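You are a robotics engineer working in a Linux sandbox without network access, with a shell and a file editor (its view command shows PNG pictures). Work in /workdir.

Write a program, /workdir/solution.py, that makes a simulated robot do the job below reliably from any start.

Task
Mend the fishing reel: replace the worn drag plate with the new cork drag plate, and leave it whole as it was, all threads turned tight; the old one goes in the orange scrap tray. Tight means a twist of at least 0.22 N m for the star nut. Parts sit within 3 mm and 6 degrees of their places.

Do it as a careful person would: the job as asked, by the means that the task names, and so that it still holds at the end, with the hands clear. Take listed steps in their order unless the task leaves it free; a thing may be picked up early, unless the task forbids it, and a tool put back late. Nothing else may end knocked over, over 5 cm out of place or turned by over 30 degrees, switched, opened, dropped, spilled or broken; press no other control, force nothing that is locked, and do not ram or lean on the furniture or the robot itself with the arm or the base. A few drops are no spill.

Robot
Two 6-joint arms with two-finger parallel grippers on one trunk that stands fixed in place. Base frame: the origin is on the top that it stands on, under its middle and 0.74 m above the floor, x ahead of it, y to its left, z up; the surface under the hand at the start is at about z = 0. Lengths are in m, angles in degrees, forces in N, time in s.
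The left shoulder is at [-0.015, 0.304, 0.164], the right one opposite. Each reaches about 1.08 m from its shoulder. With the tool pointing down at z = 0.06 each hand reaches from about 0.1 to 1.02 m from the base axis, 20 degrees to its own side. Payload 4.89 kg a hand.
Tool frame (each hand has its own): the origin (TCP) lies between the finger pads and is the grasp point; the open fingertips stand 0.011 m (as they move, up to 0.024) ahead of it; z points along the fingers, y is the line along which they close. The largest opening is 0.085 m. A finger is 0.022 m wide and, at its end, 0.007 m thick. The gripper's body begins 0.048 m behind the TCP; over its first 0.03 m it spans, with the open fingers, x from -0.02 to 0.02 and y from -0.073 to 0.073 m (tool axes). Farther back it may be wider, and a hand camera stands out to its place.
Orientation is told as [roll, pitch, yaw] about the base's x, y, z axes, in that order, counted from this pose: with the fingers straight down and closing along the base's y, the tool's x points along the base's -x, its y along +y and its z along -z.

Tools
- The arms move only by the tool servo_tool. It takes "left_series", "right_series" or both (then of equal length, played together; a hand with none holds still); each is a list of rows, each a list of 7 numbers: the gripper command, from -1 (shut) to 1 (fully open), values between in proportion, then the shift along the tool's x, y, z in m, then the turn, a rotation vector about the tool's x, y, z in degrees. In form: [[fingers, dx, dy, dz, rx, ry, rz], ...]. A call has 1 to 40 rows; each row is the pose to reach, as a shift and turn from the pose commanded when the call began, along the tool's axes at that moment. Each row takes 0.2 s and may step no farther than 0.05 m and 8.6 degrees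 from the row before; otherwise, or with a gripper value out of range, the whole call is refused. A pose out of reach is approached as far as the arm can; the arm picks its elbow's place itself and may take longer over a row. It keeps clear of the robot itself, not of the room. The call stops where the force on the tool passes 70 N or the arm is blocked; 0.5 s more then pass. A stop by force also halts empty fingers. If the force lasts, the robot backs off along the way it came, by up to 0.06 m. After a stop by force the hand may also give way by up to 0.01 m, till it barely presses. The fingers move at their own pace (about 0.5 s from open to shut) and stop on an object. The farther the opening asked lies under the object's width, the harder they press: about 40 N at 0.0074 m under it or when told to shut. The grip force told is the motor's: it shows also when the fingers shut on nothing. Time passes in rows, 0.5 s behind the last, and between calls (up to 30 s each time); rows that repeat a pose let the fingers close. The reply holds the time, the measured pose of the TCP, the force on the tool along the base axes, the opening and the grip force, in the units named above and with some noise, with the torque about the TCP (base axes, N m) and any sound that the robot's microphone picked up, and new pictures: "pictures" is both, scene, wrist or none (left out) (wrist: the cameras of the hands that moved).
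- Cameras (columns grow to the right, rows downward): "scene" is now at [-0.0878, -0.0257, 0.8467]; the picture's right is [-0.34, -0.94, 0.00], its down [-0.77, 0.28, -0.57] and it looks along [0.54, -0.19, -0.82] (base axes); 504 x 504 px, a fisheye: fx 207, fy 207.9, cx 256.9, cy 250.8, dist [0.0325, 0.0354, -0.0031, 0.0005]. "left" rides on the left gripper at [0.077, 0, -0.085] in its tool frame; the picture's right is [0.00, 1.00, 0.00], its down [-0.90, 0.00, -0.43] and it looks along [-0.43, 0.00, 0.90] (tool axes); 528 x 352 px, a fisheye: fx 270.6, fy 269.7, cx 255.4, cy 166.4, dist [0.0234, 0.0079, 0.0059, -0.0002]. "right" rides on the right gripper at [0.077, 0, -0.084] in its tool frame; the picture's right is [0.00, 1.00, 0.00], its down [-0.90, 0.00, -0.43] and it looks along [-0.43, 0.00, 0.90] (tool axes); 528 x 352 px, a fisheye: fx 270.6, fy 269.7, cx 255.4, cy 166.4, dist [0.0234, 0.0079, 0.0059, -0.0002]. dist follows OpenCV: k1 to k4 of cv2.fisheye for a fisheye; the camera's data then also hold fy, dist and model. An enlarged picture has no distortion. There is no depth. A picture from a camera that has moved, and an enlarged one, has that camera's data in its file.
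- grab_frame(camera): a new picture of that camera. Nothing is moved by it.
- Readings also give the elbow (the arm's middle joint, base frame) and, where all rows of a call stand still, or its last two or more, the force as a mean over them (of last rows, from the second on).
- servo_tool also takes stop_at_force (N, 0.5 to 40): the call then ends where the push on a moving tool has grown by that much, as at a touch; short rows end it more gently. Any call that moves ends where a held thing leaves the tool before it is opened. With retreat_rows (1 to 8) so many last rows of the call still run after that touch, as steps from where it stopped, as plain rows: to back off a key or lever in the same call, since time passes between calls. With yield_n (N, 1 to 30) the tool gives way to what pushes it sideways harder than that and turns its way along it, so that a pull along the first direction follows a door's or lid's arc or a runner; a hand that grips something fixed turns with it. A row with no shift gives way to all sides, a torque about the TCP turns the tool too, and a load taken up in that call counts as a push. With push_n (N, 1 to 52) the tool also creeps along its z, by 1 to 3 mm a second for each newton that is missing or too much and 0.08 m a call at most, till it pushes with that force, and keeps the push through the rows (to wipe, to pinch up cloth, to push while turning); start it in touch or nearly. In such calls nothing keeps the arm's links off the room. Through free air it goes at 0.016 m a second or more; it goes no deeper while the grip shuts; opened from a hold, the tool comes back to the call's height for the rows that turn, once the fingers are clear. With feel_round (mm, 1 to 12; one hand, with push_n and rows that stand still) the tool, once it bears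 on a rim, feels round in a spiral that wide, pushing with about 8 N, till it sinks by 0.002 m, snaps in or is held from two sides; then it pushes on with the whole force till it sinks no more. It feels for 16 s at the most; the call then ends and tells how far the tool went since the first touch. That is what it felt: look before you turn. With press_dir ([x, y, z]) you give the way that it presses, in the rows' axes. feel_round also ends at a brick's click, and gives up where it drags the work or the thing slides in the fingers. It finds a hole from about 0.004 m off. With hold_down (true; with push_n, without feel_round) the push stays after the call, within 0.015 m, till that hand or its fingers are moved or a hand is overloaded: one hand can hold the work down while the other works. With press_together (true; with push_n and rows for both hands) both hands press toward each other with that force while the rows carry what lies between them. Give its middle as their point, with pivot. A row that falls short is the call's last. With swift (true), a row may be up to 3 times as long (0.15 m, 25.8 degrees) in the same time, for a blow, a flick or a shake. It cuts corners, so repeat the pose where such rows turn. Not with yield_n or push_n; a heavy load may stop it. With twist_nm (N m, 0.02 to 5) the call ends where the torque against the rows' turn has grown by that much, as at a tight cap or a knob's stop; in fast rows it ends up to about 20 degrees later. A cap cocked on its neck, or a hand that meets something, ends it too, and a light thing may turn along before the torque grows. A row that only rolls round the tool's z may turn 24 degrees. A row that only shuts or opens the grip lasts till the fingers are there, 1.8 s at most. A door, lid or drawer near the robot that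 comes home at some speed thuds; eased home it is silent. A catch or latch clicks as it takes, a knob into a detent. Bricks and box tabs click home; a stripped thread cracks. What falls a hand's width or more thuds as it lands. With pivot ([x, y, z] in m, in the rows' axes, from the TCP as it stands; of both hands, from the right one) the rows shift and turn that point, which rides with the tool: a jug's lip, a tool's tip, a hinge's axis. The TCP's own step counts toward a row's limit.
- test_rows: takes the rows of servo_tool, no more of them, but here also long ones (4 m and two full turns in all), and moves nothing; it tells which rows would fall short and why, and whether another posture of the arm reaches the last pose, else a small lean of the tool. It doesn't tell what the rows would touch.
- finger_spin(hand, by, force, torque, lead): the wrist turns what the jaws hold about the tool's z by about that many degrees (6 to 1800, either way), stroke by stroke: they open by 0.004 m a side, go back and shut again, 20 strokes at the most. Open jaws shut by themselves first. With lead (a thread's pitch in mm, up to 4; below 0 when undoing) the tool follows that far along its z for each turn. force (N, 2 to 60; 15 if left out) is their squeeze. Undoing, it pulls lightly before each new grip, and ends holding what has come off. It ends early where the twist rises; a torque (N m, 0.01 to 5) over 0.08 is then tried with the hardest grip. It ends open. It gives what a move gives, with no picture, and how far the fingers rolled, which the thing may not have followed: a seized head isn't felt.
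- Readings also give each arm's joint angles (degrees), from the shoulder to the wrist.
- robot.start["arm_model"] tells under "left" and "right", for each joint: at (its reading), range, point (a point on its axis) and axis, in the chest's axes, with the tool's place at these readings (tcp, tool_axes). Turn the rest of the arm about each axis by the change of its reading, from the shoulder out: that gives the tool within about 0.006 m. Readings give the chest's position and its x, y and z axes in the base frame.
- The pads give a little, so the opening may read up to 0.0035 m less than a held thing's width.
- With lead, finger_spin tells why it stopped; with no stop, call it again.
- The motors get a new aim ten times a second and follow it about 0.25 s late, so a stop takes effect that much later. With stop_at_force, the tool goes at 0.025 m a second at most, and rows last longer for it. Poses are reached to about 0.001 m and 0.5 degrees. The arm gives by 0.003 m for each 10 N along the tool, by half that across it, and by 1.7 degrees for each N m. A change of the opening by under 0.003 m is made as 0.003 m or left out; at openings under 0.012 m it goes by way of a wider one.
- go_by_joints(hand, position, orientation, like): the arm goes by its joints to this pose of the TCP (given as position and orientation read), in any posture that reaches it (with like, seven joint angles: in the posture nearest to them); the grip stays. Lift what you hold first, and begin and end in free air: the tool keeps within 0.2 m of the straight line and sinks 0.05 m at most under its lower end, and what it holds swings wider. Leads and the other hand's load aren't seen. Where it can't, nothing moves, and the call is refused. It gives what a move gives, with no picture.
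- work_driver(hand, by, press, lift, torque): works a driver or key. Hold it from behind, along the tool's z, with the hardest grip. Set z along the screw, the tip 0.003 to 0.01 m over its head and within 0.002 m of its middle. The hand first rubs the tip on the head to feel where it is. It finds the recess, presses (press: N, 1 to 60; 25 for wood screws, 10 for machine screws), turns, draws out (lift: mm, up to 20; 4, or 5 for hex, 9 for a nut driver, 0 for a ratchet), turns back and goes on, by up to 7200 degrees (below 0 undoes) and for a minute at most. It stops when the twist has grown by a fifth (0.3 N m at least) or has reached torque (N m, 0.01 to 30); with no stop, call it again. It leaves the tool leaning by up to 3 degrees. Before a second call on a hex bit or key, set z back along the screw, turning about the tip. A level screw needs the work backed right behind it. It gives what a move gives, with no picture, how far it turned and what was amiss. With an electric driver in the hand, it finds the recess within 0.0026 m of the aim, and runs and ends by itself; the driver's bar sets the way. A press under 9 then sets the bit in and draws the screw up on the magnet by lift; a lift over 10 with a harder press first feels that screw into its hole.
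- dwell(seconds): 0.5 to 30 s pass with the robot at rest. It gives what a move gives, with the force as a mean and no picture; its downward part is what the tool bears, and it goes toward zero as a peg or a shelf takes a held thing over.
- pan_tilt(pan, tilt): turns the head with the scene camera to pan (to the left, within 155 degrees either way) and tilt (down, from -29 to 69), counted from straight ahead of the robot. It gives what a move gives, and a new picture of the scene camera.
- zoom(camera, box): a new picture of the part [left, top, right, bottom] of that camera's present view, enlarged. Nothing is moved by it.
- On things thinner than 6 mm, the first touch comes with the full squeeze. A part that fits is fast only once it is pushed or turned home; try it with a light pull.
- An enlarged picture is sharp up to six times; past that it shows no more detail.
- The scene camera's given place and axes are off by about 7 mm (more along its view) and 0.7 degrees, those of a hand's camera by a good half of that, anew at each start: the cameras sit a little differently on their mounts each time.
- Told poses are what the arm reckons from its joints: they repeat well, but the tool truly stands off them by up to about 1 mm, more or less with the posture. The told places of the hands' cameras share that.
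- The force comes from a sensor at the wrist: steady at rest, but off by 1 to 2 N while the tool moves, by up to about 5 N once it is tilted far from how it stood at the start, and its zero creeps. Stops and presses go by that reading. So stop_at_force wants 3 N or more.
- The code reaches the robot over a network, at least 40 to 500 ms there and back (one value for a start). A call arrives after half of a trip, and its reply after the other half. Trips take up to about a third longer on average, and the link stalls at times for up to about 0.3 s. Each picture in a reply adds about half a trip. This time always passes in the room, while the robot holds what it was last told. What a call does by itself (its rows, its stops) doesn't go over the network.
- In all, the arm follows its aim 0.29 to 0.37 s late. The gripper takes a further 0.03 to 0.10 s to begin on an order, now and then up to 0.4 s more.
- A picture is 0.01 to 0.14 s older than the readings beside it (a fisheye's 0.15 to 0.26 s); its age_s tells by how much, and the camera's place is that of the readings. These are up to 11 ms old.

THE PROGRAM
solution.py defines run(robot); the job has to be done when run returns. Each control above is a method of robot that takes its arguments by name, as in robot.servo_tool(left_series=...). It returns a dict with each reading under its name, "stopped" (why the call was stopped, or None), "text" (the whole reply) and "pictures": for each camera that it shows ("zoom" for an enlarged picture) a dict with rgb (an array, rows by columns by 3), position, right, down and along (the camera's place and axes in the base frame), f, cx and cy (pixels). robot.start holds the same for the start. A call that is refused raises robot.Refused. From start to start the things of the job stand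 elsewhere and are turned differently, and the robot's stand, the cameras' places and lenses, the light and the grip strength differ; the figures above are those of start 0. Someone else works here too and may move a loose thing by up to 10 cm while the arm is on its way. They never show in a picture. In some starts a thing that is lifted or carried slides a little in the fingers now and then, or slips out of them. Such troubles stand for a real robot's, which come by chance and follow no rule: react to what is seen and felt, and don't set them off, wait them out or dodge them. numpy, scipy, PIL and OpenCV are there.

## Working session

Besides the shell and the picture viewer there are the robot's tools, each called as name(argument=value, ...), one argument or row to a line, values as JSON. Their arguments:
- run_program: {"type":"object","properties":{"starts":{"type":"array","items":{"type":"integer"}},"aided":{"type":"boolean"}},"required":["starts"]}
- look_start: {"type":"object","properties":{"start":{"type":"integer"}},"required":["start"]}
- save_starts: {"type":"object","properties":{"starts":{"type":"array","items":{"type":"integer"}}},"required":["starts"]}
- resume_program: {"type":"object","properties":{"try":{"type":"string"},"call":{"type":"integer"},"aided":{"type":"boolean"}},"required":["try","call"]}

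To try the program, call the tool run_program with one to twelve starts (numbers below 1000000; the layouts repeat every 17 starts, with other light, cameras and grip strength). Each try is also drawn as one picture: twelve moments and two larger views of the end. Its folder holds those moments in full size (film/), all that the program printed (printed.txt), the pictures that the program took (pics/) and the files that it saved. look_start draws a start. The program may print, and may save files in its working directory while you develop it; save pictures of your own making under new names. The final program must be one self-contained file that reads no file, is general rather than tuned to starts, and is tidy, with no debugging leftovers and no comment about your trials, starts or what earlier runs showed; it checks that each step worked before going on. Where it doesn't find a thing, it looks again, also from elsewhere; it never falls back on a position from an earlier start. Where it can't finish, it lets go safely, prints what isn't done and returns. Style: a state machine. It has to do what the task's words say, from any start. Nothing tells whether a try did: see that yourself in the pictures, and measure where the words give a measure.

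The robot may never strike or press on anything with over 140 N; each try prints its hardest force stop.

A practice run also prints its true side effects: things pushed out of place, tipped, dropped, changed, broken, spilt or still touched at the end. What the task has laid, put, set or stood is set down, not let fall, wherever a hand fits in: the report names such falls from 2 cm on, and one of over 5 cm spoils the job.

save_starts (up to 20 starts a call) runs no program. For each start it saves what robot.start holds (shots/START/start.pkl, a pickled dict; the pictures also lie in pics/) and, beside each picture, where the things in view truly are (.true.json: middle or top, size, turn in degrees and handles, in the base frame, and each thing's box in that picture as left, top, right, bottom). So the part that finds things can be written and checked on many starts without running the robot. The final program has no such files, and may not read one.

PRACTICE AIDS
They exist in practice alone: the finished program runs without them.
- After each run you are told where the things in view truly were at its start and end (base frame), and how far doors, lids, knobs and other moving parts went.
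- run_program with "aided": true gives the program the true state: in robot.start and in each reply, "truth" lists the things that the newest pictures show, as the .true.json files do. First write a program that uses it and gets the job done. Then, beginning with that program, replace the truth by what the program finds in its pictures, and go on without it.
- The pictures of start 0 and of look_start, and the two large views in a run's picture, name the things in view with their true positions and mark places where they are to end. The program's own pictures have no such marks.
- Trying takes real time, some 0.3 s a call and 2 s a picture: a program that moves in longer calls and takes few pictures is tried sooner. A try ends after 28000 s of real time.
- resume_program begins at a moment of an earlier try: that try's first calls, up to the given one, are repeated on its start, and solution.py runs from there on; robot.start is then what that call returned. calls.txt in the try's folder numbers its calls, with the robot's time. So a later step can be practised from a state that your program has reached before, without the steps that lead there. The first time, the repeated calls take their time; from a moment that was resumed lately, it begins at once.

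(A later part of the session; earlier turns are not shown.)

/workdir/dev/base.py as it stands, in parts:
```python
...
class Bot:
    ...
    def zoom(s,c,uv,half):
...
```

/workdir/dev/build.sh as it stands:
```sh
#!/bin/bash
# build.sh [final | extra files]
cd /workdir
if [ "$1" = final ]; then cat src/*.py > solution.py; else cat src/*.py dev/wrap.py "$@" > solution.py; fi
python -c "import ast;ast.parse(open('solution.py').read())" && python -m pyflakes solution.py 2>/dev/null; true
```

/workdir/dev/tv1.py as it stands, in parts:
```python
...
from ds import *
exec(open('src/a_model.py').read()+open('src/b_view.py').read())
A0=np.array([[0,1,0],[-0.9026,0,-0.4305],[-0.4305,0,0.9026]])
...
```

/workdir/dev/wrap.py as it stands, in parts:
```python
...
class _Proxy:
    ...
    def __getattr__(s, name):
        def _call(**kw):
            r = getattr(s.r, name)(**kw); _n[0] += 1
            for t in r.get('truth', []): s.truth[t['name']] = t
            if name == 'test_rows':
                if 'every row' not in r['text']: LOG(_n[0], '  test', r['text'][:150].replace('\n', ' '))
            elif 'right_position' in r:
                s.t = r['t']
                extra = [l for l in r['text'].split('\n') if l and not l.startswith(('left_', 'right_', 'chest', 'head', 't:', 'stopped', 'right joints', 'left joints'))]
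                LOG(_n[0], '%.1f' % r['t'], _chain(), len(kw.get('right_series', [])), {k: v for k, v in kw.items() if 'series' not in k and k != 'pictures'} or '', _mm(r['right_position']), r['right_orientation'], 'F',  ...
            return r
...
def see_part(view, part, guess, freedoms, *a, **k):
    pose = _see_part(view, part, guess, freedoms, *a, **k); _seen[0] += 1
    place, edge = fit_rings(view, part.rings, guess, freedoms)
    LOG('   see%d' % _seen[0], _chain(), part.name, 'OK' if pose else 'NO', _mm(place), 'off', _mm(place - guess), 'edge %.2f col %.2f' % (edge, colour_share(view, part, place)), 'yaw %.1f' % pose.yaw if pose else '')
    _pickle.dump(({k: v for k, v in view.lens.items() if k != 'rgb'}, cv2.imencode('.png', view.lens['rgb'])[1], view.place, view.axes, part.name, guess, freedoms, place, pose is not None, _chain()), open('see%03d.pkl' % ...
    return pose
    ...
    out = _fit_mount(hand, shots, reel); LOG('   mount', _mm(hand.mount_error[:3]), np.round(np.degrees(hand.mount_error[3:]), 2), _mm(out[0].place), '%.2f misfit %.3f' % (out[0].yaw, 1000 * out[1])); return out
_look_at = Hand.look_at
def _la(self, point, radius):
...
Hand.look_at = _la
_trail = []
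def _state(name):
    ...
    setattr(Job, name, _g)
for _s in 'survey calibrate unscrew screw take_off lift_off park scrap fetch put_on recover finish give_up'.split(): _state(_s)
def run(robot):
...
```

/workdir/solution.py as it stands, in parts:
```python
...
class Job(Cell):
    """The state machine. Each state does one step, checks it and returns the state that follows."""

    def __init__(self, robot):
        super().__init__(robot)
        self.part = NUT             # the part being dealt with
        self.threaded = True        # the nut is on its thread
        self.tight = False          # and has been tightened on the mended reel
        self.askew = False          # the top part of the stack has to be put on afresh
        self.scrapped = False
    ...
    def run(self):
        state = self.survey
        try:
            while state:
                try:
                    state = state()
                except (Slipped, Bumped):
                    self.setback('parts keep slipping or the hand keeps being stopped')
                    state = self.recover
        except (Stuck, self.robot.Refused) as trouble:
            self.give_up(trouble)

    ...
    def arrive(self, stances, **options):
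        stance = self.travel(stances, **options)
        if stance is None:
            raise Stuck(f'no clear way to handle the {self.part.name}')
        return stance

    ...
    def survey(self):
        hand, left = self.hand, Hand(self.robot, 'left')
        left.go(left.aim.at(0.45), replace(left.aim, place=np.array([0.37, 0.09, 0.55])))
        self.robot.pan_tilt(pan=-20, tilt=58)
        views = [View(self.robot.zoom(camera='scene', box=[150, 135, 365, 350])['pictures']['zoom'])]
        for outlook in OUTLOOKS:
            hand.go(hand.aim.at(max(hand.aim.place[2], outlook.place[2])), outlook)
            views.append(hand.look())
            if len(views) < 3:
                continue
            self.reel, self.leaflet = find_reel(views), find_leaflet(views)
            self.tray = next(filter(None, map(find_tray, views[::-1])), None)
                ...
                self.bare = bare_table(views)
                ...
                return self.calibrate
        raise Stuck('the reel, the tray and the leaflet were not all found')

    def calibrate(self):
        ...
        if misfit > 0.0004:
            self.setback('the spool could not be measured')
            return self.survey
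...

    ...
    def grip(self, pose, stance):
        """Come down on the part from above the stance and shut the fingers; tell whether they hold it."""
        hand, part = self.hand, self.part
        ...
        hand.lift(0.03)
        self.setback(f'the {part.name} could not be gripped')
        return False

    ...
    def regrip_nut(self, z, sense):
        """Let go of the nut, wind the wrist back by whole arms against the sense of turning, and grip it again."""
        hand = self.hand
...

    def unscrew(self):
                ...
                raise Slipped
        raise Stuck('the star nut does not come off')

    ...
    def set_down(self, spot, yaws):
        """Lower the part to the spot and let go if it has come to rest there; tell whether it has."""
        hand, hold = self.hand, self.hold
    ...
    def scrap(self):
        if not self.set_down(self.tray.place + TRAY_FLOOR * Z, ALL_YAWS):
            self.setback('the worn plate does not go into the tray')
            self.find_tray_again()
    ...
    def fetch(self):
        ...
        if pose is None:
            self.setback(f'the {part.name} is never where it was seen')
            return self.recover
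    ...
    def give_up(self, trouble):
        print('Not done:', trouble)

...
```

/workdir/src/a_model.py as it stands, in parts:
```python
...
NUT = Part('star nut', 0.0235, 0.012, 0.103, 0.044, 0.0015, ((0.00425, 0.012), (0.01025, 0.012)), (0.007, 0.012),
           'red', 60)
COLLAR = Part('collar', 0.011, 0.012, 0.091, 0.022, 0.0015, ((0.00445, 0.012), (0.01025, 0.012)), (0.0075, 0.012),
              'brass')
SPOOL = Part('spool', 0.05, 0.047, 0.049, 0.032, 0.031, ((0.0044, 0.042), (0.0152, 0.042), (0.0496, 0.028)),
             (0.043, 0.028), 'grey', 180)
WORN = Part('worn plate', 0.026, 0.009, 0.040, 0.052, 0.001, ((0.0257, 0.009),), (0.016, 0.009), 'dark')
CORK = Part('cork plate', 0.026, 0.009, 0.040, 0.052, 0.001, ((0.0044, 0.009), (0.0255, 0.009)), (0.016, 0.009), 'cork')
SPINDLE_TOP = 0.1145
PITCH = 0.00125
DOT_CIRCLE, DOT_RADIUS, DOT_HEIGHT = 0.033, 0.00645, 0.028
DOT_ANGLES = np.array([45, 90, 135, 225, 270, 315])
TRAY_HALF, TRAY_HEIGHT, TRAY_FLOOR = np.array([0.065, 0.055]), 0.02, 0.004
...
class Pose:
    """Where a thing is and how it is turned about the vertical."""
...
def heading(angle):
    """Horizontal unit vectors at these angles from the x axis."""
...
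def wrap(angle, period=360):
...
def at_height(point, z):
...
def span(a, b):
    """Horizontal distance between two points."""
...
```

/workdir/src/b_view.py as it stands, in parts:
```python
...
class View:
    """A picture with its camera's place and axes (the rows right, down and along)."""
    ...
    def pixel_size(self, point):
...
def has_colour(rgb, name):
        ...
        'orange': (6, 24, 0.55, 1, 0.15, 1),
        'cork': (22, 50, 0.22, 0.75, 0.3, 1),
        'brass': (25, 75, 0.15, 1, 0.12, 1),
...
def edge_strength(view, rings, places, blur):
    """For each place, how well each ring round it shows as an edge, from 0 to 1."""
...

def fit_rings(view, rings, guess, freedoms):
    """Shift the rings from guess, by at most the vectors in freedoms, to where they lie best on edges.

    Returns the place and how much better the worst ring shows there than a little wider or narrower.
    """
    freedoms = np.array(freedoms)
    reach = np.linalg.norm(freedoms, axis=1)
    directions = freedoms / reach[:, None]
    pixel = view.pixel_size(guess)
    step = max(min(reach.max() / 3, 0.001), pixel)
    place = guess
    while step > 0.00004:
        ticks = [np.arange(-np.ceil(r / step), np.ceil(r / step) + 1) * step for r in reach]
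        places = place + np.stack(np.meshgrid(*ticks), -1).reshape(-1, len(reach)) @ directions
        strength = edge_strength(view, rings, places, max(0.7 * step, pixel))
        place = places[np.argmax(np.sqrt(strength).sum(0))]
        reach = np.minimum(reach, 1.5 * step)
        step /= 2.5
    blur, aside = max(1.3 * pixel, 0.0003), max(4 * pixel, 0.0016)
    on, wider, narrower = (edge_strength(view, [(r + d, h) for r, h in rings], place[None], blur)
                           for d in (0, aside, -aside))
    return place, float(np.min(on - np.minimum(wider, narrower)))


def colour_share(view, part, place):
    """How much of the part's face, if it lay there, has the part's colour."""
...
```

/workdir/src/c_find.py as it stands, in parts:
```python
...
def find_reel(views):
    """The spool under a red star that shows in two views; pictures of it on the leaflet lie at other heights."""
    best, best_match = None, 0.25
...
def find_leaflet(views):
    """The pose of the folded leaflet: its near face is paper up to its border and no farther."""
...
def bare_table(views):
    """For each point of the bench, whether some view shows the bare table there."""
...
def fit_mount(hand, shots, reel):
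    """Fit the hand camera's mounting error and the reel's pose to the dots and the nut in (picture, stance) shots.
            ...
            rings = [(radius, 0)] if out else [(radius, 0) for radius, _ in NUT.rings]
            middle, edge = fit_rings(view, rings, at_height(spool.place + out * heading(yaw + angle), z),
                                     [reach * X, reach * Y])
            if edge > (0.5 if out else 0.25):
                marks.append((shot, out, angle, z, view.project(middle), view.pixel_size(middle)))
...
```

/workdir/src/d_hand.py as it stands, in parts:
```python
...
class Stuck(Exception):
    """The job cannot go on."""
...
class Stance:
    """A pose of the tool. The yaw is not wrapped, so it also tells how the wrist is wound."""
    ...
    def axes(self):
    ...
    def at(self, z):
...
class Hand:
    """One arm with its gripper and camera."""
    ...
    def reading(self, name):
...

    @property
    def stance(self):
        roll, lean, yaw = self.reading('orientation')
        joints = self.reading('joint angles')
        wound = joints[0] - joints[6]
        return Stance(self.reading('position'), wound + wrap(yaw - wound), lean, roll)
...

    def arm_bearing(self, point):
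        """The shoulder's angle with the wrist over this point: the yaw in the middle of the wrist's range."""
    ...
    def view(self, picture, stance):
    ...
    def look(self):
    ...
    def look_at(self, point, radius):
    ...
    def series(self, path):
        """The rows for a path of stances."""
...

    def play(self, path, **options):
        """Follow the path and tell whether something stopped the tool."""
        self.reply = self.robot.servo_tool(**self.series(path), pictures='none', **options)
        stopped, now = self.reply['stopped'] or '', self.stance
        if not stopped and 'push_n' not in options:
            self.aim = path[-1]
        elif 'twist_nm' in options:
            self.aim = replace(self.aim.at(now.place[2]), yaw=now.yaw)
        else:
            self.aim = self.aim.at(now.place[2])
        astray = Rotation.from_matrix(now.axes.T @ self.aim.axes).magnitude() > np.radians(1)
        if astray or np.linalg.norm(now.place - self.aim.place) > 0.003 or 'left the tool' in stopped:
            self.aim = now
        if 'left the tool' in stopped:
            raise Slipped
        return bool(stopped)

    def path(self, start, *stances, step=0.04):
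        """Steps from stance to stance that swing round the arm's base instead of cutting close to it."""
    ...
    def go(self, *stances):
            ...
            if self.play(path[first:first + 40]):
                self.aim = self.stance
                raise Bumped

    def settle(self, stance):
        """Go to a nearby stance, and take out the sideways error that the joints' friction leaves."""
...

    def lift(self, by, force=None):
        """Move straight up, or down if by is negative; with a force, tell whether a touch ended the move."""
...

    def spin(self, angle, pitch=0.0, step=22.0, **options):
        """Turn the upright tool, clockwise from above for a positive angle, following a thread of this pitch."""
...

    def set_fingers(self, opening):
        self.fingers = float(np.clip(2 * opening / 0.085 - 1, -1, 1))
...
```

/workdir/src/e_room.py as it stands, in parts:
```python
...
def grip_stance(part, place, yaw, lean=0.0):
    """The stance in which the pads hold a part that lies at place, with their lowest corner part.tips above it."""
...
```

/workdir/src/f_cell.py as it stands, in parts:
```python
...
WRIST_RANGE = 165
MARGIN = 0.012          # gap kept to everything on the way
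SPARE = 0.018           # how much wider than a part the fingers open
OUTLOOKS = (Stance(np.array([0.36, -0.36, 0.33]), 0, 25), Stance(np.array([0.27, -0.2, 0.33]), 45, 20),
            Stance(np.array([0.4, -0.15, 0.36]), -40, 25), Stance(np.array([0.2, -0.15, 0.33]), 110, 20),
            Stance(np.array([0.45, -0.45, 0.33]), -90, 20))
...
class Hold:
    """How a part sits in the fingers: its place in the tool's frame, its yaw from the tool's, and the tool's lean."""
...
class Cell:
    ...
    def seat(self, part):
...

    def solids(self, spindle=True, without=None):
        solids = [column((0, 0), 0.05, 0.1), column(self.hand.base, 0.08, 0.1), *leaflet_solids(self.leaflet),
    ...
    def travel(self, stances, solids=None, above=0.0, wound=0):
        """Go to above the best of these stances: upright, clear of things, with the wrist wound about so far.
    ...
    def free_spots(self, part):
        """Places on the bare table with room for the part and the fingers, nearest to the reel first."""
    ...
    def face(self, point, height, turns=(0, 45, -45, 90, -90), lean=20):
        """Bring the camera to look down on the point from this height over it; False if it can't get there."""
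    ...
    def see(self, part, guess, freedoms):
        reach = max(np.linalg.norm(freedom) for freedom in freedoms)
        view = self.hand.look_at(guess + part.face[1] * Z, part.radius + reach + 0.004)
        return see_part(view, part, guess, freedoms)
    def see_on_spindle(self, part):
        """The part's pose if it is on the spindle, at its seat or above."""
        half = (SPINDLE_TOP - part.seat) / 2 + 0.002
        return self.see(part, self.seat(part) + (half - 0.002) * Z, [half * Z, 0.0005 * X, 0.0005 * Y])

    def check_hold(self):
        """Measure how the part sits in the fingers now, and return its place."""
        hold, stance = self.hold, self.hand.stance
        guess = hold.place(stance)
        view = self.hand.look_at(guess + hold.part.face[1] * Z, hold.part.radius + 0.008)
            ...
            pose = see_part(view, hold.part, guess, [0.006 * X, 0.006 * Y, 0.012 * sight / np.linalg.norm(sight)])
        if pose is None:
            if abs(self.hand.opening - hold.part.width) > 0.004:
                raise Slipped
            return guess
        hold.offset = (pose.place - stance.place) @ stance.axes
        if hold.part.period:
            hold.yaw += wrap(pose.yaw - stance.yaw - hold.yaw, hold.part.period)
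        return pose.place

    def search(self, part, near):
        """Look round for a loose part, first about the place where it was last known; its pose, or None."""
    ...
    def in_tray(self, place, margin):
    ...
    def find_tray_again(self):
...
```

View /workdir/pics/m.png

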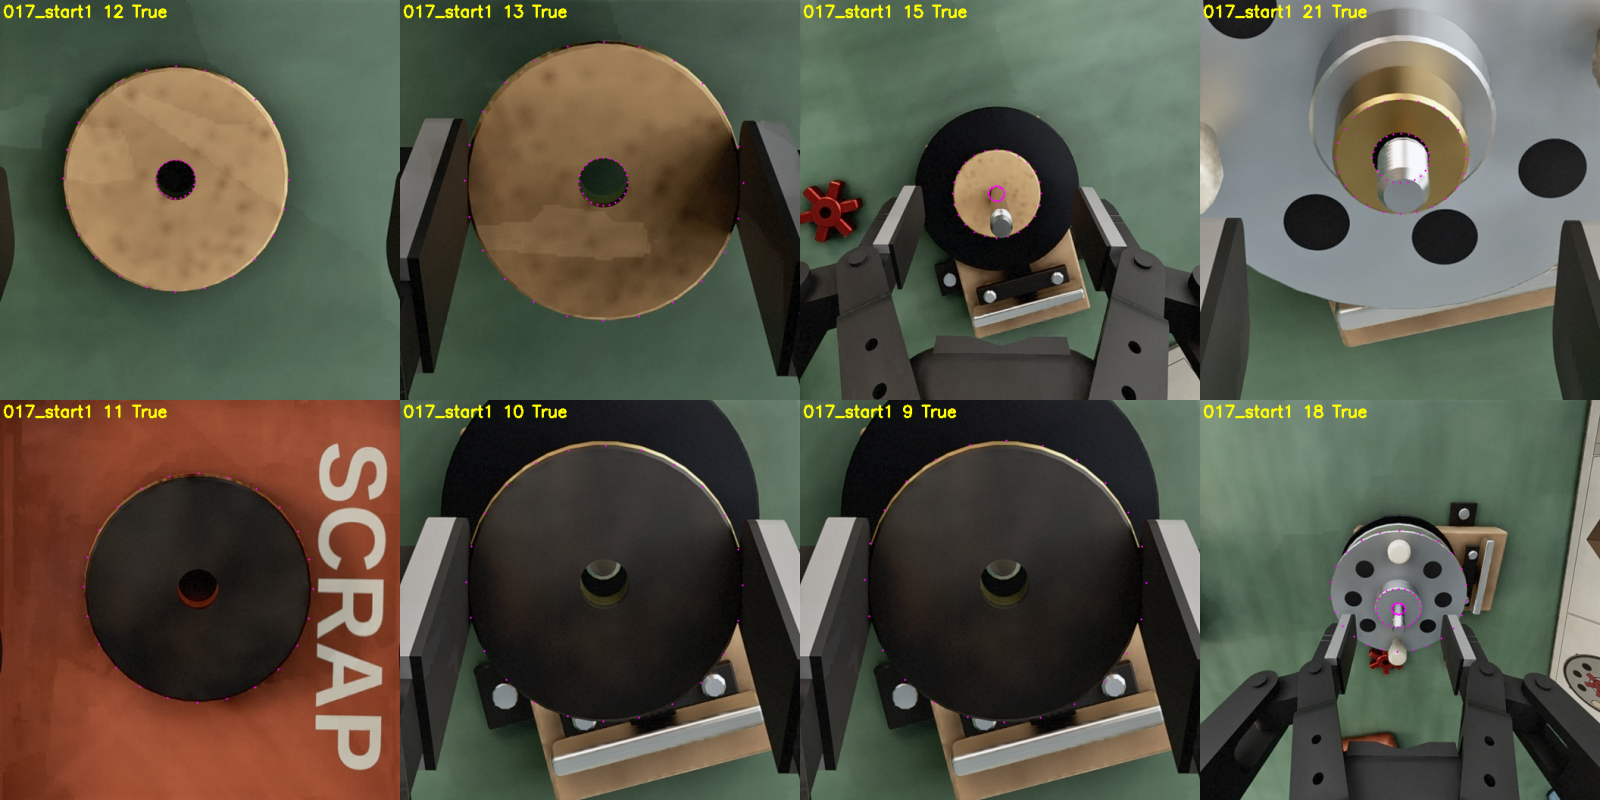

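```bash
cd /workdir && python - <<'EOF'
s=open('src/b_view.py').read()
a=s.index("def fit_rings"); b=s.index("def colour_share")
s=s[:a]+'''def fit_rings(view, rings, guess, freedoms):
    """Shift the rings from guess, by at most the vectors in freedoms, to where they lie best on edges.

    Returns the place, and for each ring how much better it shows there than a little wider or narrower.
    """
    limit = np.linalg.norm(freedoms, axis=1)
    directions = np.array(freedoms) / limit[:, None]
    pixel = view.pixel_size(guess)
    shift, reach, step = np.zeros_like(limit), limit, max(min(limit.max() / 3, 0.001), pixel)
    while step > 0.00004:
        ticks = [np.arange(-np.ceil(r / step), np.ceil(r / step) + 1) * step for r in reach]
        shifts = np.clip(shift + np.stack(np.meshgrid(*ticks), -1).reshape(-1, len(reach)), -limit, limit)
        strength = edge_strength(view, rings, guess + shifts @ directions, max(0.7 * step, pixel))
        shift = shifts[np.argmax(np.sqrt(strength).sum(0))]
        reach, step = np.minimum(reach, 1.5 * step), step / 2.5
    place = guess + shift @ directions
    blur, aside = max(1.3 * pixel, 0.0003), max(4 * pixel, 0.0016)
    on, wider, narrower = (edge_strength(view, [(r + d, h) for r, h in rings], place[None], blur)[:, 0]
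                           for d in (0, aside, -aside))
    return place, on - np.minimum(wider, narrower)


'''+s[b:]
s=s.replace("""    place, edge = fit_rings(view, part.rings, guess, freedoms)
    if edge < 0.12 or colour_share(view, part, place) < 0.5:""","""    place, edges = fit_rings(view, part.rings, guess, freedoms)
    if min(edges[-1], edges.mean()) < 0.25 or colour_share(view, part, place) < 0.45:""")
s=s.replace("'cork': (22, 50, 0.22, 0.75, 0.3, 1)","'cork': (20, 55, 0.18, 0.8, 0.15, 1)")
open('src/b_view.py','w').write(s)
s=open('src/c_find.py').read()
s=s.replace("middle, edge = fit_rings","middle, edges = fit_rings").replace("if edge > (0.5 if out else 0.25):","if edges.min() > (0.5 if out else 0.25):")
open('src/c_find.py','w').write(s)
s=open('dev/wrap.py').read()
s=s.replace("'edge %.2f col %.2f' % (edge, ","'edge %s col %.2f' % (np.round(edge, 2), ")
a=s.index("_look_at = "); b=s.index("_trail = []"); s=s[:a]+s[b:]
open('dev/wrap.py','w').write(s)

s=open('src/d_hand.py').read()
a=s.index("    def play"); b=s.index("    def path")
s=s[:a]+'''    def play(self, path, **options):
        """Follow the path and tell whether something stopped the tool."""
        self.reply = self.robot.servo_tool(**self.series(path), pictures='none', **options)
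        stopped, now = self.reply['stopped'] or '', self.stance
        if 'now the measured one' in stopped or 'feel_round' in options:
            self.aim = now
        elif stopped or 'push_n' in options:
            self.aim = (self.aim if stopped else path[-1]).at(now.place[2])
        else:
            self.aim = path[-1]
        turn = Rotation.from_matrix(now.axes.T @ self.aim.axes).magnitude()
        if turn > np.radians(2) or np.linalg.norm(now.place - self.aim.place) > 0.004:
            self.aim = now
        if 'left the tool' in stopped:
            raise Slipped
        return bool(stopped)

'''+s[b:]
a=s.index("    def settle"); b=s.index("    def lift")
s=s[:a]+s[b:]
s=s.replace('''                self.aim = self.stance
                raise Bumped''','''                raise Bumped''')
s=s.replace('''    def spin(self''','''    def feel_for_hole(self):
        """Press down lightly and search in a spiral until the held part sinks."""
        self.play([self.aim] * 2, push_n=8, feel_round=4, press_dir=[float(x) for x in -Z @ self.aim.axes])

    def spin(self''')
s=s.replace('''    def set_fingers(self''','''    def rest(self):
        self.reply = self.robot.dwell(seconds=0.5)

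    def set_fingers(self''')
s=s.replace('''    def arm_bearing(''','''    @property
    def winding(self):
        return float(self.reading('joint angles')[6])

    def arm_bearing(''')
open('src/d_hand.py','w').write(s)

s=open('src/f_cell.py').read()
s=s.replace("""        reach = max(np.linalg.norm(freedom) for freedom in freedoms)
""","""        reach = max(np.linalg.norm(freedom * (1, 1, 0.5)) for freedom in freedoms)
""")
s=s.replace("[half * Z, 0.0005 * X, 0.0005 * Y]","[half * Z, 0.0006 * X, 0.0006 * Y]")
s=s.replace('''        """Measure how the part sits in the fingers now, and return its place."""
        hold, stance = self.hold, self.hand.stance
''','''        """Measure how the part sits in the fingers now; tell whether it shows there, lying level."""
        hold, stance = self.hold, self.hand.stance
        if abs(self.hand.opening - hold.part.width) > 0.005:
            raise Slipped
''').replace('''        if pose is None:
            if abs(self.hand.opening - hold.part.width) > 0.004:
                raise Slipped
            return guess
''','''        if pose is None:
            return False
''').replace('''            hold.yaw += wrap(pose.yaw - stance.yaw - hold.yaw, hold.part.period)
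        return pose.place
''','''            hold.yaw += wrap(pose.yaw - stance.yaw - hold.yaw, hold.part.period)
        return True
''').replace('''    def solids(self''','''    def held_place(self):
        return self.hold.place(self.hand.stance)

    def solids(self''')
open('src/f_cell.py','w').write(s)
s=open('src/a_model.py').read()
s=s.replace("PITCH = 0.00125\n","PITCH, THREAD_START = 0.00125, 0.1105      # the nut rests at that height before its thread takes\n")
open('src/a_model.py','w').write(s)
EOF
cat > src/g_job.py <<'EOF'
# ---------------------------------------------------------------- the job

MENDED = [CORK, SPOOL, COLLAR, NUT]
ALL_YAWS = np.arange(0, 360, 15.0)
OVER_SPINDLE = SPINDLE_TOP + MARGIN + 0.003
HOVER = 0.03            # how far above a grip or a set-down the hand stops to look
TOUCH = 4.0             # N
TIGHT = 0.36            # N m


class Job(Cell):
    """The state machine. Each state does one step, checks it and returns the state that follows."""

    def __init__(self, robot):
        super().__init__(robot)
        self.part = NUT             # the part being dealt with
        self.threaded = True        # the nut is on its thread
        self.tight = False          # and has been tightened on the mended reel
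        self.askew = False          # the top part of the stack has to be put on afresh
        self.scrapped = False
        self.spool_yaw = 0.0
        self.setbacks = 0

    def run(self):
        state = self.survey
        try:
            while state:
                try:
                    state = state()
                except (Slipped, Bumped):
                    self.setback('parts keep slipping or the hand keeps being stopped')
                    state = self.recover
        except (Stuck, self.robot.Refused) as trouble:
            self.give_up(trouble)

    def setback(self, why):
        self.setbacks += 1
        if self.setbacks > 30:
            raise Stuck(why)

    def arrive(self, stances, **options):
        stance = self.travel(stances, **options)
        if stance is None:
            raise Stuck(f'no clear way to handle the {self.part.name}')
        return stance

    # getting to know the table

    def survey(self):
        hand, left = self.hand, Hand(self.robot, 'left')
        left.go(left.aim.at(0.45), replace(left.aim, place=np.array([0.37, 0.09, 0.55])))
        self.robot.pan_tilt(pan=-20, tilt=58)
        views = [View(self.robot.zoom(camera='scene', box=[150, 135, 365, 350])['pictures']['zoom'])]
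        for outlook in OUTLOOKS:
            hand.go(hand.aim.at(max(hand.aim.place[2], outlook.place[2])), outlook)
            views.append(hand.look())
            if len(views) < 3:
                continue
            self.reel, self.leaflet = find_reel(views), find_leaflet(views)
            self.tray = next(filter(None, map(find_tray, views[::-1])), None)
            if self.reel and self.leaflet and self.tray:
                self.bare = bare_table(views)
                self.reel.yaw += 180 * (heading(self.reel.yaw + 90) @ (self.leaflet.place - self.reel.place) < 0)
                if cork := self.spot(CORK, views[-1], self.reel.place):
                    self.lying[CORK] = cork
                return self.calibrate
        raise Stuck('the reel, the tray and the leaflet were not all found')

    def calibrate(self):
        """Find the spindle's axis and the camera's true place on the hand by looking at the spool from all round."""
        hand, shots = self.hand, []
        middle = hand.arm_bearing(self.reel.place)
        for turn, z, lean in ((0, 0.21, 0), (-120, 0.145, 0), (0, 0.15, 20), (120, 0.145, 0)):
            if self.travel([Stance(at_height(self.reel.place, z), middle + turn, lean)]):
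                hand.rest()
                shots.append((hand.look_at(self.seat(SPOOL) + DOT_HEIGHT * Z, 0.064).lens, hand.stance))
        for _ in range(2):
            self.reel, misfit = fit_mount(hand, shots, self.reel)
        if misfit > 0.0004:
            self.setback('the spool could not be measured')
            return self.survey
        self.spool_yaw = self.reel.yaw
        return self.decide

    def decide(self):
        if self.askew or WORN in self.stack:
            self.part = self.stack[-1]
            return self.unscrew if self.threaded else self.take_off
        if not self.scrapped:
            self.part = WORN
            return self.fetch
        if self.stack != MENDED:
            self.part = MENDED[len(self.stack)]
            return self.fetch
        self.part = NUT
        return self.finish if self.tight else self.screw

    # taking hold

    def grip_stances(self, pose, leans):
        part = self.part
        yaws = pose.yaw + np.arange(0, 360, part.period) if part.period else ALL_YAWS
        return [grip_stance(part, pose.place, yaw, lean) for lean in leans for yaw in yaws]

    def grip(self, pose, stance):
        """Come down on the part from above the stance and shut the fingers; tell whether they hold it."""
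        hand, part = self.hand, self.part
        yaw = stance.yaw + (wrap(pose.yaw - stance.yaw, part.period) if part.period else 0)
        stance = grip_stance(part, pose.place, yaw, stance.lean)
        hand.go(stance.at(hand.aim.place[2]))
        hand.lift(stance.place[2] - hand.aim.place[2], force=2 * TOUCH)
        if hand.stance.place[2] < stance.place[2] + 0.002 and self.shut(pose):
            return True
        self.release()
        hand.lift(HOVER)
        self.setback(f'the {part.name} could not be gripped')
        return False

    def shut(self, pose):
        self.hand.set_fingers(0)
        now = self.hand.stance
        self.hold = Hold(self.part, (pose.place - now.place) @ now.axes * (1, 0, 1), pose.yaw - now.yaw, self.hand.aim.lean)
        return abs(self.hand.opening - self.part.width + 0.0005) < 0.002

    def release(self):
        self.hold = None
        self.hand.set_fingers(self.part.width + SPARE)

    def grip_on_spindle(self, wound=0):
        part = self.part
        self.release()
        pose, leans = Pose(self.seat(part), self.spool_yaw), [25 if part in (WORN, CORK) else 0]
        options = dict(solids=self.solids(spindle=False), above=HOVER + 0.008 * (part is NUT), wound=wound)
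        stance = self.arrive(self.grip_stances(pose, leans), **options)
        seen = self.see_on_spindle(part)
        if seen is None:
            raise Slipped
        pose.yaw += wrap(seen.yaw - pose.yaw, part.period or 360)
        if seen.place[2] > part.seat + 0.003:
            pose.place = at_height(pose.place, seen.place[2])
        if part.period and abs(wrap(pose.yaw - stance.yaw, part.period)) > 5:
            stance = self.arrive(self.grip_stances(pose, leans), **options)
        return self.grip(pose, stance)

    # the star nut

    def regrip_nut(self, z, sense):
        """Let go of the nut, wind the wrist back by whole arms against the sense of turning, and grip it again."""
        hand, place = self.hand, at_height(self.reel.place, z)
        self.release()
        hand.spin(-sense * 60 * ((sense * hand.winding + WRIST_RANGE + 3) // 60))
        hand.go(grip_stance(NUT, place, hand.aim.yaw))
        if not self.shut(Pose(place, hand.aim.yaw)):
            raise Slipped

    def turn_nut(self, sense, **options):
        """One stroke to the end of the wrist's range; tell how far the nut rose and whether a twist ended it."""
        hand, yaw = self.hand, self.hand.stance.yaw
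        stopped = hand.spin(sense * WRIST_RANGE - hand.winding, PITCH, **options)
        return (hand.stance.yaw - yaw) / 360 * PITCH, stopped

    def unscrew(self):
        if not self.grip_on_spindle(wound=WRIST_RANGE):
            return self.decide
        z = self.held_place()[2]
        for _ in range(14):
            z += self.turn_nut(-1, twist_nm=1.5)[0]
            if z > THREAD_START - 0.002 and not self.hand.lift(0.004, force=TOUCH):
                self.threaded = False
                return self.lift_off
            self.regrip_nut(z, -1)
        raise Stuck('the star nut does not come off')

    def screw(self):
        hand = self.hand
        if not self.hold and not self.grip_on_spindle(wound=-WRIST_RANGE):
            return self.decide
        z, snags = self.held_place()[2] if self.threaded else THREAD_START, 0
        while snags < 4:
            if self.threaded:
                rise, stopped = self.turn_nut(1, step=12, twist_nm=0.15)
            else:
                rise, stopped = self.turn_nut(1, step=12, twist_nm=0.15, push_n=TOUCH)
                self.threaded = hand.lift(0.004, force=TOUCH)
                if not self.threaded:
                    hand.lift(-0.006, force=TOUCH)
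            z += rise if self.threaded else 0
            if stopped and z < NUT.seat + 0.0015 and self.tighten():
                self.tight = True
                self.release()
                hand.lift(HOVER)
                return self.finish
            snags += stopped and rise > -0.0002 or not self.threaded or z < NUT.seat - 0.002
            self.regrip_nut(max(z, NUT.seat), 1)
        self.release()
        hand.lift(HOVER)
        self.setback('the star nut does not run down its thread')
        self.askew = True
        return self.decide

    def tighten(self):
        """Turn on in small steps until the twist is well past what is asked; tell whether it got there."""
        hand, twists = self.hand, [0, 0]
        for step in range(14):
            if hand.winding > WRIST_RANGE + 3:
                self.regrip_nut(NUT.seat, 1)
            hand.spin(4, PITCH)
            twists.append(hand.reading('ft_torque')[2])
            if np.median(twists[-3:]) >= TIGHT:
                return True
            if step >= 5 and max(twists[-3:]) < 0.1:
                break
        return False

    # off the spindle

    def take_off(self):
        return self.lift_off if self.grip_on_spindle() else self.decide

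    def lift_off(self):
        for _ in range(4):
            if not self.hand.lift(OVER_SPINDLE - self.held_place()[2], force=3 * TOUCH):
                break
        else:
            raise Stuck(f'the {self.part.name} does not come off the spindle')
        self.check_hold()
        if self.held_place()[2] < OVER_SPINDLE - 0.003:
            self.hand.lift(OVER_SPINDLE - self.held_place()[2], force=3 * TOUCH)
        self.stack.pop()
        self.askew = False
        return self.scrap if self.part is WORN else self.park

    def set_down(self, spot):
        """Lower the part to the spot and let go if it has come to rest there; tell whether it has."""
        hand, hold = self.hand, self.hold
        if not self.travel([hold.stance(spot, yaw) for yaw in ALL_YAWS], above=HOVER):
            return False
        touched = hand.lift(-HOVER - 0.006, force=TOUCH)
        early = self.held_place()[2] > spot[2] + 0.004
        if not touched or early and self.check_hold() and self.held_place()[2] > spot[2] + 0.005:
            hand.lift(HOVER + 0.01)
            return False
        self.lying[self.part] = Pose(at_height(self.held_place(), spot[2]), hand.stance.yaw + hold.yaw)
        self.release()
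        hand.lift(HOVER)
        return True

    def park(self):
        tried = []
        for spot in self.free_spots(self.part):
            if all(span(spot, other) > 0.06 for other in tried):
                if self.set_down(spot):
                    return self.decide
                tried.append(spot)
        raise Stuck(f'no room for the {self.part.name}')

    def scrap(self):
        if not self.set_down(self.tray.place + TRAY_FLOOR * Z):
            self.setback('the worn plate does not go into the tray')
            self.find_tray_again()
            return self.scrap
        pose = self.see(WORN, self.lying[WORN].place, [0.012 * X, 0.012 * Y])
        self.find_tray_again()
        self.scrapped = pose is not None and self.in_tray(pose.place, WORN.radius)
        if not self.scrapped:
            self.setback('the worn plate does not end up in the tray')
        return self.decide

    # onto the spindle

    def fetch(self):
        hand, part = self.hand, self.part
        if part not in self.lying:
            return self.recover
        known = self.lying[part]
        self.release()
        stance = self.arrive(self.grip_stances(known, (0, 15, 25, 35)), solids=self.solids(without=part), above=HOVER)
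        pose = self.see(part, known.place, [0.012 * X, 0.012 * Y])
        if pose is None:
            self.setback(f'the {part.name} is never where it was seen')
            return self.recover
        pose.yaw = known.yaw + wrap(pose.yaw - known.yaw, part.period or 360)
        self.lying[part] = pose
        if span(pose.place, known.place) > 0.008 or not self.grip(pose, stance):
            return self.fetch
        del self.lying[part]
        hand.lift(0.02)
        level = self.check_hold()
        if part is WORN and WORN not in self.stack:
            return self.scrap
        if WORN in self.stack or not level or stance.lean and part is not CORK:
            self.setback(f'the {part.name} does not sit straight in the fingers')
            return self.park
        return self.put_on

    def put_on(self):
        hand, hold, part = self.hand, self.hold, self.part
        over = at_height(self.reel.place, OVER_SPINDLE)
        yaws = self.spool_yaw - hold.yaw + np.array([0]) if part is SPOOL else ALL_YAWS
        self.arrive([hold.stance(over, yaw) for yaw in yaws], wound=-WRIST_RANGE if part is NUT else 0)
        if not self.slide_down():
            hand.lift(OVER_SPINDLE - self.held_place()[2], force=3 * TOUCH)
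            self.setback(f'the {part.name} does not go on the spindle')
            return self.park
        self.stack.append(part)
        if part is NUT:
            return self.screw
        self.release()
        hand.lift(HOVER)
        return self.check_seat

    def slide_down(self):
        """Lower the held part over the spindle to where it comes to rest; tell whether it got there."""
        hand, part = self.hand, self.part
        rest = THREAD_START if part is NUT else part.seat
        for attempt in range(4):
            way = self.held_place()[2] - rest + 0.003
            if abs(self.hold.lean) < 20:
                way = min(way, hand.aim.place[2] + 0.048 - SPINDLE_TOP - 0.001)
            if not hand.lift(-way, force=TOUCH * (1 + attempt / 2)):
                return True
            if self.held_place()[2] > rest + 0.0015:
                self.check_hold()
            if self.held_place()[2] < rest + (0.0015 if part is NUT else 0.003):
                return True
            if self.held_place()[2] > THREAD_START:
                hand.feel_for_hole()
        return False

    def check_seat(self):
        part = self.part
        pose = self.see_on_spindle(part)
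        if pose is None:
            raise Slipped
        turned = part is SPOOL and abs(wrap(pose.yaw - self.spool_yaw, 180)) > 4
        self.askew = turned or pose.place[2] > part.seat + 0.0035
        if self.askew:
            self.setback(f'the {part.name} does not sit right')
        return self.decide

    # trouble, and the end

    def recover(self):
        """Find the part again after it has slipped or been moved."""
        hand, part = self.hand, self.part
        near = self.held_place() if self.hold else self.lying.get(part, self.reel).place
        self.lying.pop(part, None)
        if part in self.stack:
            self.stack.remove(part)
        self.askew = False
        self.release()
        hand.lift(HOVER)
        if span(near, self.reel.place) < 0.08:
            self.stack.append(part)
            if self.face(self.seat(part), 0.17, lean=0) and self.see_on_spindle(part):
                return self.decide if WORN in self.stack or part is NUT else self.check_seat
            self.stack.pop()
        pose = self.search(part, near)
        if pose is None:
            raise Stuck(f'the {part.name} was not found')
        self.lying[part] = pose
        return self.decide

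    def finish(self):
        hand = self.hand
        pose = self.see_on_spindle(NUT)
        hand.go(hand.aim.at(0.3))
        if pose is None or pose.place[2] > NUT.seat + 0.003:
            raise Stuck('the star nut is not down on the collar')
        print('Done: the cork plate is in, the star nut is tight and the worn plate lies in the tray.')
        return None

    def give_up(self, trouble):
        print('Not done:', trouble)


def run(robot):
    Job(robot).run()
EOF
sed -i 's/put_on recover finish/put_on check_seat recover finish/' dev/wrap.py; dev/build.sh
```

```text
(no output)
```

run_program(
  starts=[0,2,4,8,10,13,15,16],
)

```text
start 0: the program ran to its end; ended at 228 s after 186 calls; force stops 0; side effects: none; picture: runs/019_start0/film.png
truly, at the start (base frame, m): new cork drag plate middle [0.234, -0.204, 0.005], turned 114.0 degrees; reel spool middle [0.18, -0.102, 0.072], turned -45.0 degrees; brass collar middle [0.18, -0.102, 0.097], turned -45.0 degrees; star nut middle [0.18, -0.102, 0.109], turned -45.0 degrees; scrap top [0.364, -0.412, 0.004], turned -47.0 degrees; reel leaflet middle [0.37, 0.003, 0.133], turned -47.0 degrees; blue fishing line spool middle [0.742, -0.191, 0.011], turned -45.0 degrees; orange scrap tray middle [0.364, -0.412, 0.01], turned -47.0 degrees
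truly, at the end (base frame, m): new cork drag plate middle [0.234, -0.204, 0.005], turned 114.0 degrees; reel spool middle [-0.171, -0.109, 0.024], turned -177.0 degrees; star nut middle [0.329, -0.231, 0.006], turned -75.0 degrees; worn drag plate middle [0.18, -0.103, 0.045], turned -45.0 degrees; scrap top [0.364, -0.412, 0.004], turned -47.0 degrees
Not done: no clear way to handle the worn plate
t=220 calls=186 setbacks=0 Stuck@take_off:worn give_up:worn

start 2: the program ran to its end; ended at 457 s after 280 calls; force stops 0; side effects: none; picture: runs/019_start2/film.png
truly, at the start (base frame, m): new cork drag plate middle [0.21, -0.312, 0.005], turned -141.0 degrees; reel spool middle [0.251, -0.173, 0.072], turned -45.0 degrees; brass collar middle [0.251, -0.173, 0.097], turned -45.0 degrees; star nut middle [0.251, -0.173, 0.109], turned -45.0 degrees; scrap top [0.45, -0.386, 0.004], turned -51.0 degrees; blue fishing line spool middle [0.813, -0.262, 0.011], turned -45.0 degrees; reel leaflet middle [0.472, 0.055, 0.133], turned -31.0 degrees; orange scrap tray middle [0.45, -0.386, 0.01], turned -51.0 degrees
truly, at the end (base frame, m): new cork drag plate middle [0.251, -0.173, 0.045], turned -140.0 degrees; reel spool middle [0.251, -0.173, 0.072], turned -45.0 degrees; brass collar middle [0.251, -0.173, 0.097], turned -45.0 degrees; star nut middle [0.251, -0.173, 0.109], turned 30.0 degrees; worn drag plate middle [0.456, -0.38, 0.009], turned -75.0 degrees; scrap top [0.45, -0.386, 0.004], turned -51.0 degrees; reel leaflet middle [0.472, 0.055, 0.133], turned -31.0 degrees; orange scrap tray middle [0.45, -0.386, 0.01], turned -51.0 degrees
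Done: the cork plate is in, the star nut is tight and the worn plate lies in the tray.
t=457 calls=280 setbacks=6 Slipped@check_seat:cork recover:cork

start 4: the program ran to its end; ended at 250 s after 178 calls; force stops 0; side effects: none; picture: runs/019_start4/film.png
truly, at the start (base frame, m): new cork drag plate middle [0.074, -0.278, 0.005], turned -114.0 degrees; reel spool middle [0.18, -0.102, 0.072], turned -45.0 degrees; brass collar middle [0.18, -0.102, 0.097], turned -45.0 degrees; star nut middle [0.18, -0.102, 0.109], turned -45.0 degrees; scrap top [0.307, -0.201, 0.004], turned -89.0 degrees; reel leaflet middle [0.39, 0.008, 0.133], turned -42.0 degrees; orange scrap tray middle [0.307, -0.201, 0.01], turned -89.0 degrees
truly, at the end (base frame, m): new cork drag plate middle [0.074, -0.278, 0.005], turned -114.0 degrees; reel spool middle [-0.171, -0.109, 0.024], turned 170.0 degrees; brass collar middle [0.35, -0.33, 0.006], turned -105.0 degrees; star nut middle [0.11, 0.171, 0.006], turned -45.0 degrees; worn drag plate middle [0.18, -0.102, 0.045], turned -45.0 degrees; scrap top [0.307, -0.201, 0.004], turned -89.0 degrees
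Not done: no clear way to handle the worn plate
t=236 calls=178 setbacks=0 Stuck@take_off:worn give_up:worn

start 8: the program ran to its end; ended at 328 s after 206 calls; force stops 0; side effects: none; picture: runs/019_start8/film.png
truly, at the start (base frame, m): new cork drag plate middle [0.091, -0.048, 0.005], turned -162.0 degrees; reel spool middle [0.18, -0.102, 0.072], turned -45.0 degrees; brass collar middle [0.18, -0.102, 0.097], turned -45.0 degrees; star nut middle [0.18, -0.102, 0.109], turned -45.0 degrees; scrap top [0.262, -0.331, 0.004], turned 47.0 degrees; reel leaflet middle [0.308, 0.075, 0.133], turned -36.0 degrees; blue fishing line spool middle [0.742, -0.191, 0.011], turned -45.0 degrees; orange scrap tray middle [0.262, -0.331, 0.01], turned 47.0 degrees
truly, at the end (base frame, m): new cork drag plate middle [0.18, -0.102, 0.045], turned 139.0 degrees; reel spool middle [0.181, -0.103, 0.073], turned 135.0 degrees; brass collar middle [0.181, -0.102, 0.097], turned -45.0 degrees; star nut middle [0.379, -0.158, 0.022], turned 36.0 degrees; worn drag plate middle [0.267, -0.336, 0.009], turned -105.0 degrees; scrap top [0.262, -0.331, 0.004], turned 47.0 degrees; reel leaflet middle [0.308, 0.075, 0.133], turned -36.0 degrees; orange scrap tray middle [0.262, -0.331, 0.01], turned 47.0 degrees
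Not done: no clear way to handle the star nut
t=328 calls=206 setbacks=2 Slipped@park:star recover:star recover:spoo Stuck@fetch:star give_up:star

start 10: the program ran to its end; ended at 409 s after 234 calls; force stops 0; side effects: none; picture: runs/019_start10/film.png
truly, at the start (base frame, m): new cork drag plate middle [0.355, -0.026, 0.005], turned 111.0 degrees; reel spool middle [0.305, -0.15, 0.072], turned -90.0 degrees; brass collar middle [0.305, -0.15, 0.097], turned -90.0 degrees; star nut middle [0.305, -0.15, 0.109], turned -90.0 degrees; scrap top [0.251, -0.287, 0.004], turned 172.0 degrees; reel leaflet middle [0.588, -0.167, 0.133], turned -99.0 degrees; blue fishing line spool middle [0.64, -0.61, 0.011], turned -90.0 degrees
truly, at the end (base frame, m): new cork drag plate middle [0.305, -0.15, 0.045], turned 109.0 degrees; reel spool middle [0.306, -0.15, 0.072], turned -90.0 degrees; brass collar middle [0.305, -0.15, 0.097], turned -90.0 degrees; star nut middle [0.305, -0.15, 0.109], turned 18.0 degrees; worn drag plate middle [0.257, -0.289, 0.009], turned -75.0 degrees; scrap top [0.251, -0.287, 0.004], turned 172.0 degrees; orange scrap tray middle [0.251, -0.287, 0.01], turned 172.0 degrees; reel leaflet middle [0.588, -0.167, 0.133], turned -99.0 degrees
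Done: the cork plate is in, the star nut is tight and the worn plate lies in the tray.
t=409 calls=234 setbacks=0

start 13: the program ran to its end; ended at 384 s after 229 calls; force stops 0; side effects: none; picture: runs/019_start13/film.png
truly, at the start (base frame, m): new cork drag plate middle [0.282, -0.245, 0.005], turned -86.0 degrees; reel spool middle [0.305, -0.15, 0.072], turned -90.0 degrees; brass collar middle [0.305, -0.15, 0.097], turned -90.0 degrees; star nut middle [0.305, -0.15, 0.109], turned -90.0 degrees; scrap top [0.118, -0.213, 0.004], turned -27.0 degrees; reel leaflet middle [0.647, -0.122, 0.133], turned -85.0 degrees; orange scrap tray middle [0.118, -0.213, 0.01], turned -27.0 degrees
truly, at the end (base frame, m): new cork drag plate middle [0.305, -0.15, 0.045], turned -116.0 degrees; reel spool middle [0.305, -0.15, 0.072], turned -90.0 degrees; brass collar middle [0.305, -0.15, 0.097], turned -91.0 degrees; star nut middle [0.305, -0.15, 0.109], turned 32.0 degrees; worn drag plate middle [0.12, -0.213, 0.009], turned -90.0 degrees; scrap top [0.118, -0.213, 0.004], turned -27.0 degrees; orange scrap tray middle [0.118, -0.213, 0.01], turned -27.0 degrees; reel leaflet middle [0.647, -0.122, 0.133], turned -85.0 degrees
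Done: the cork plate is in, the star nut is tight and the worn plate lies in the tray.
t=384 calls=229 setbacks=0

start 15: the program ran to its end; ended at 503 s after 245 calls; force stops 0; side effects: none; picture: runs/019_start15/film.png
truly, at the start (base frame, m): new cork drag plate middle [0.374, -0.213, 0.005], turned -74.0 degrees; reel spool middle [0.18, -0.102, 0.072], turned -45.0 degrees; brass collar middle [0.18, -0.102, 0.097], turned -45.0 degrees; star nut middle [0.18, -0.102, 0.109], turned -45.0 degrees; scrap top [0.218, -0.322, 0.004], turned 0.0 degrees; reel leaflet middle [0.421, -0.029, 0.133], turned -47.0 degrees; orange scrap tray middle [0.218, -0.322, 0.01], turned 0.0 degrees
truly, at the end (base frame, m): new cork drag plate middle [0.181, -0.103, 0.045], turned -37.0 degrees; reel spool middle [0.18, -0.102, 0.072], turned -45.0 degrees; brass collar middle [0.181, -0.102, 0.097], turned -45.0 degrees; star nut middle [0.18, -0.102, 0.109], turned 64.0 degrees; worn drag plate middle [0.22, -0.319, 0.009], turned -30.0 degrees; scrap top [0.218, -0.322, 0.004], turned 0.0 degrees; reel leaflet middle [0.421, -0.029, 0.133], turned -47.0 degrees; orange scrap tray middle [0.218, -0.322, 0.01], turned 0.0 degrees
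Done: the cork plate is in, the star nut is tight and the worn plate lies in the tray.
t=502 calls=245 setbacks=1 Slipped@fetch:cork recover:cork

start 16: the program ran to its end; ended at 427 s after 238 calls; force stops 0; side effects: none; picture: runs/019_start16/film.png
truly, at the start (base frame, m): new cork drag plate middle [0.198, -0.337, 0.005], turned -119.0 degrees; reel spool middle [0.305, -0.15, 0.072], turned -90.0 degrees; brass collar middle [0.305, -0.15, 0.097], turned -90.0 degrees; star nut middle [0.305, -0.15, 0.109], turned -90.0 degrees; scrap top [0.332, -0.506, 0.004], turned -86.0 degrees; blue fishing line spool middle [0.64, -0.61, 0.011], turned -90.0 degrees; orange scrap tray middle [0.332, -0.506, 0.01], turned -86.0 degrees; reel leaflet middle [0.576, -0.243, 0.133], turned -103.0 degrees
truly, at the end (base frame, m): new cork drag plate middle [0.305, -0.15, 0.045], turned -104.0 degrees; reel spool middle [0.305, -0.15, 0.072], turned -90.0 degrees; brass collar middle [0.305, -0.15, 0.097], turned -77.0 degrees; star nut middle [0.305, -0.15, 0.109], turned -16.0 degrees; worn drag plate middle [0.328, -0.502, 0.009], turned -150.0 degrees; scrap top [0.332, -0.506, 0.004], turned -86.0 degrees; reel leaflet middle [0.576, -0.243, 0.133], turned -103.0 degrees
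Done: the cork plate is in, the star nut is tight and the worn plate lies in the tray.
t=427 calls=238 setbacks=1 Slipped@park:coll recover:coll
```

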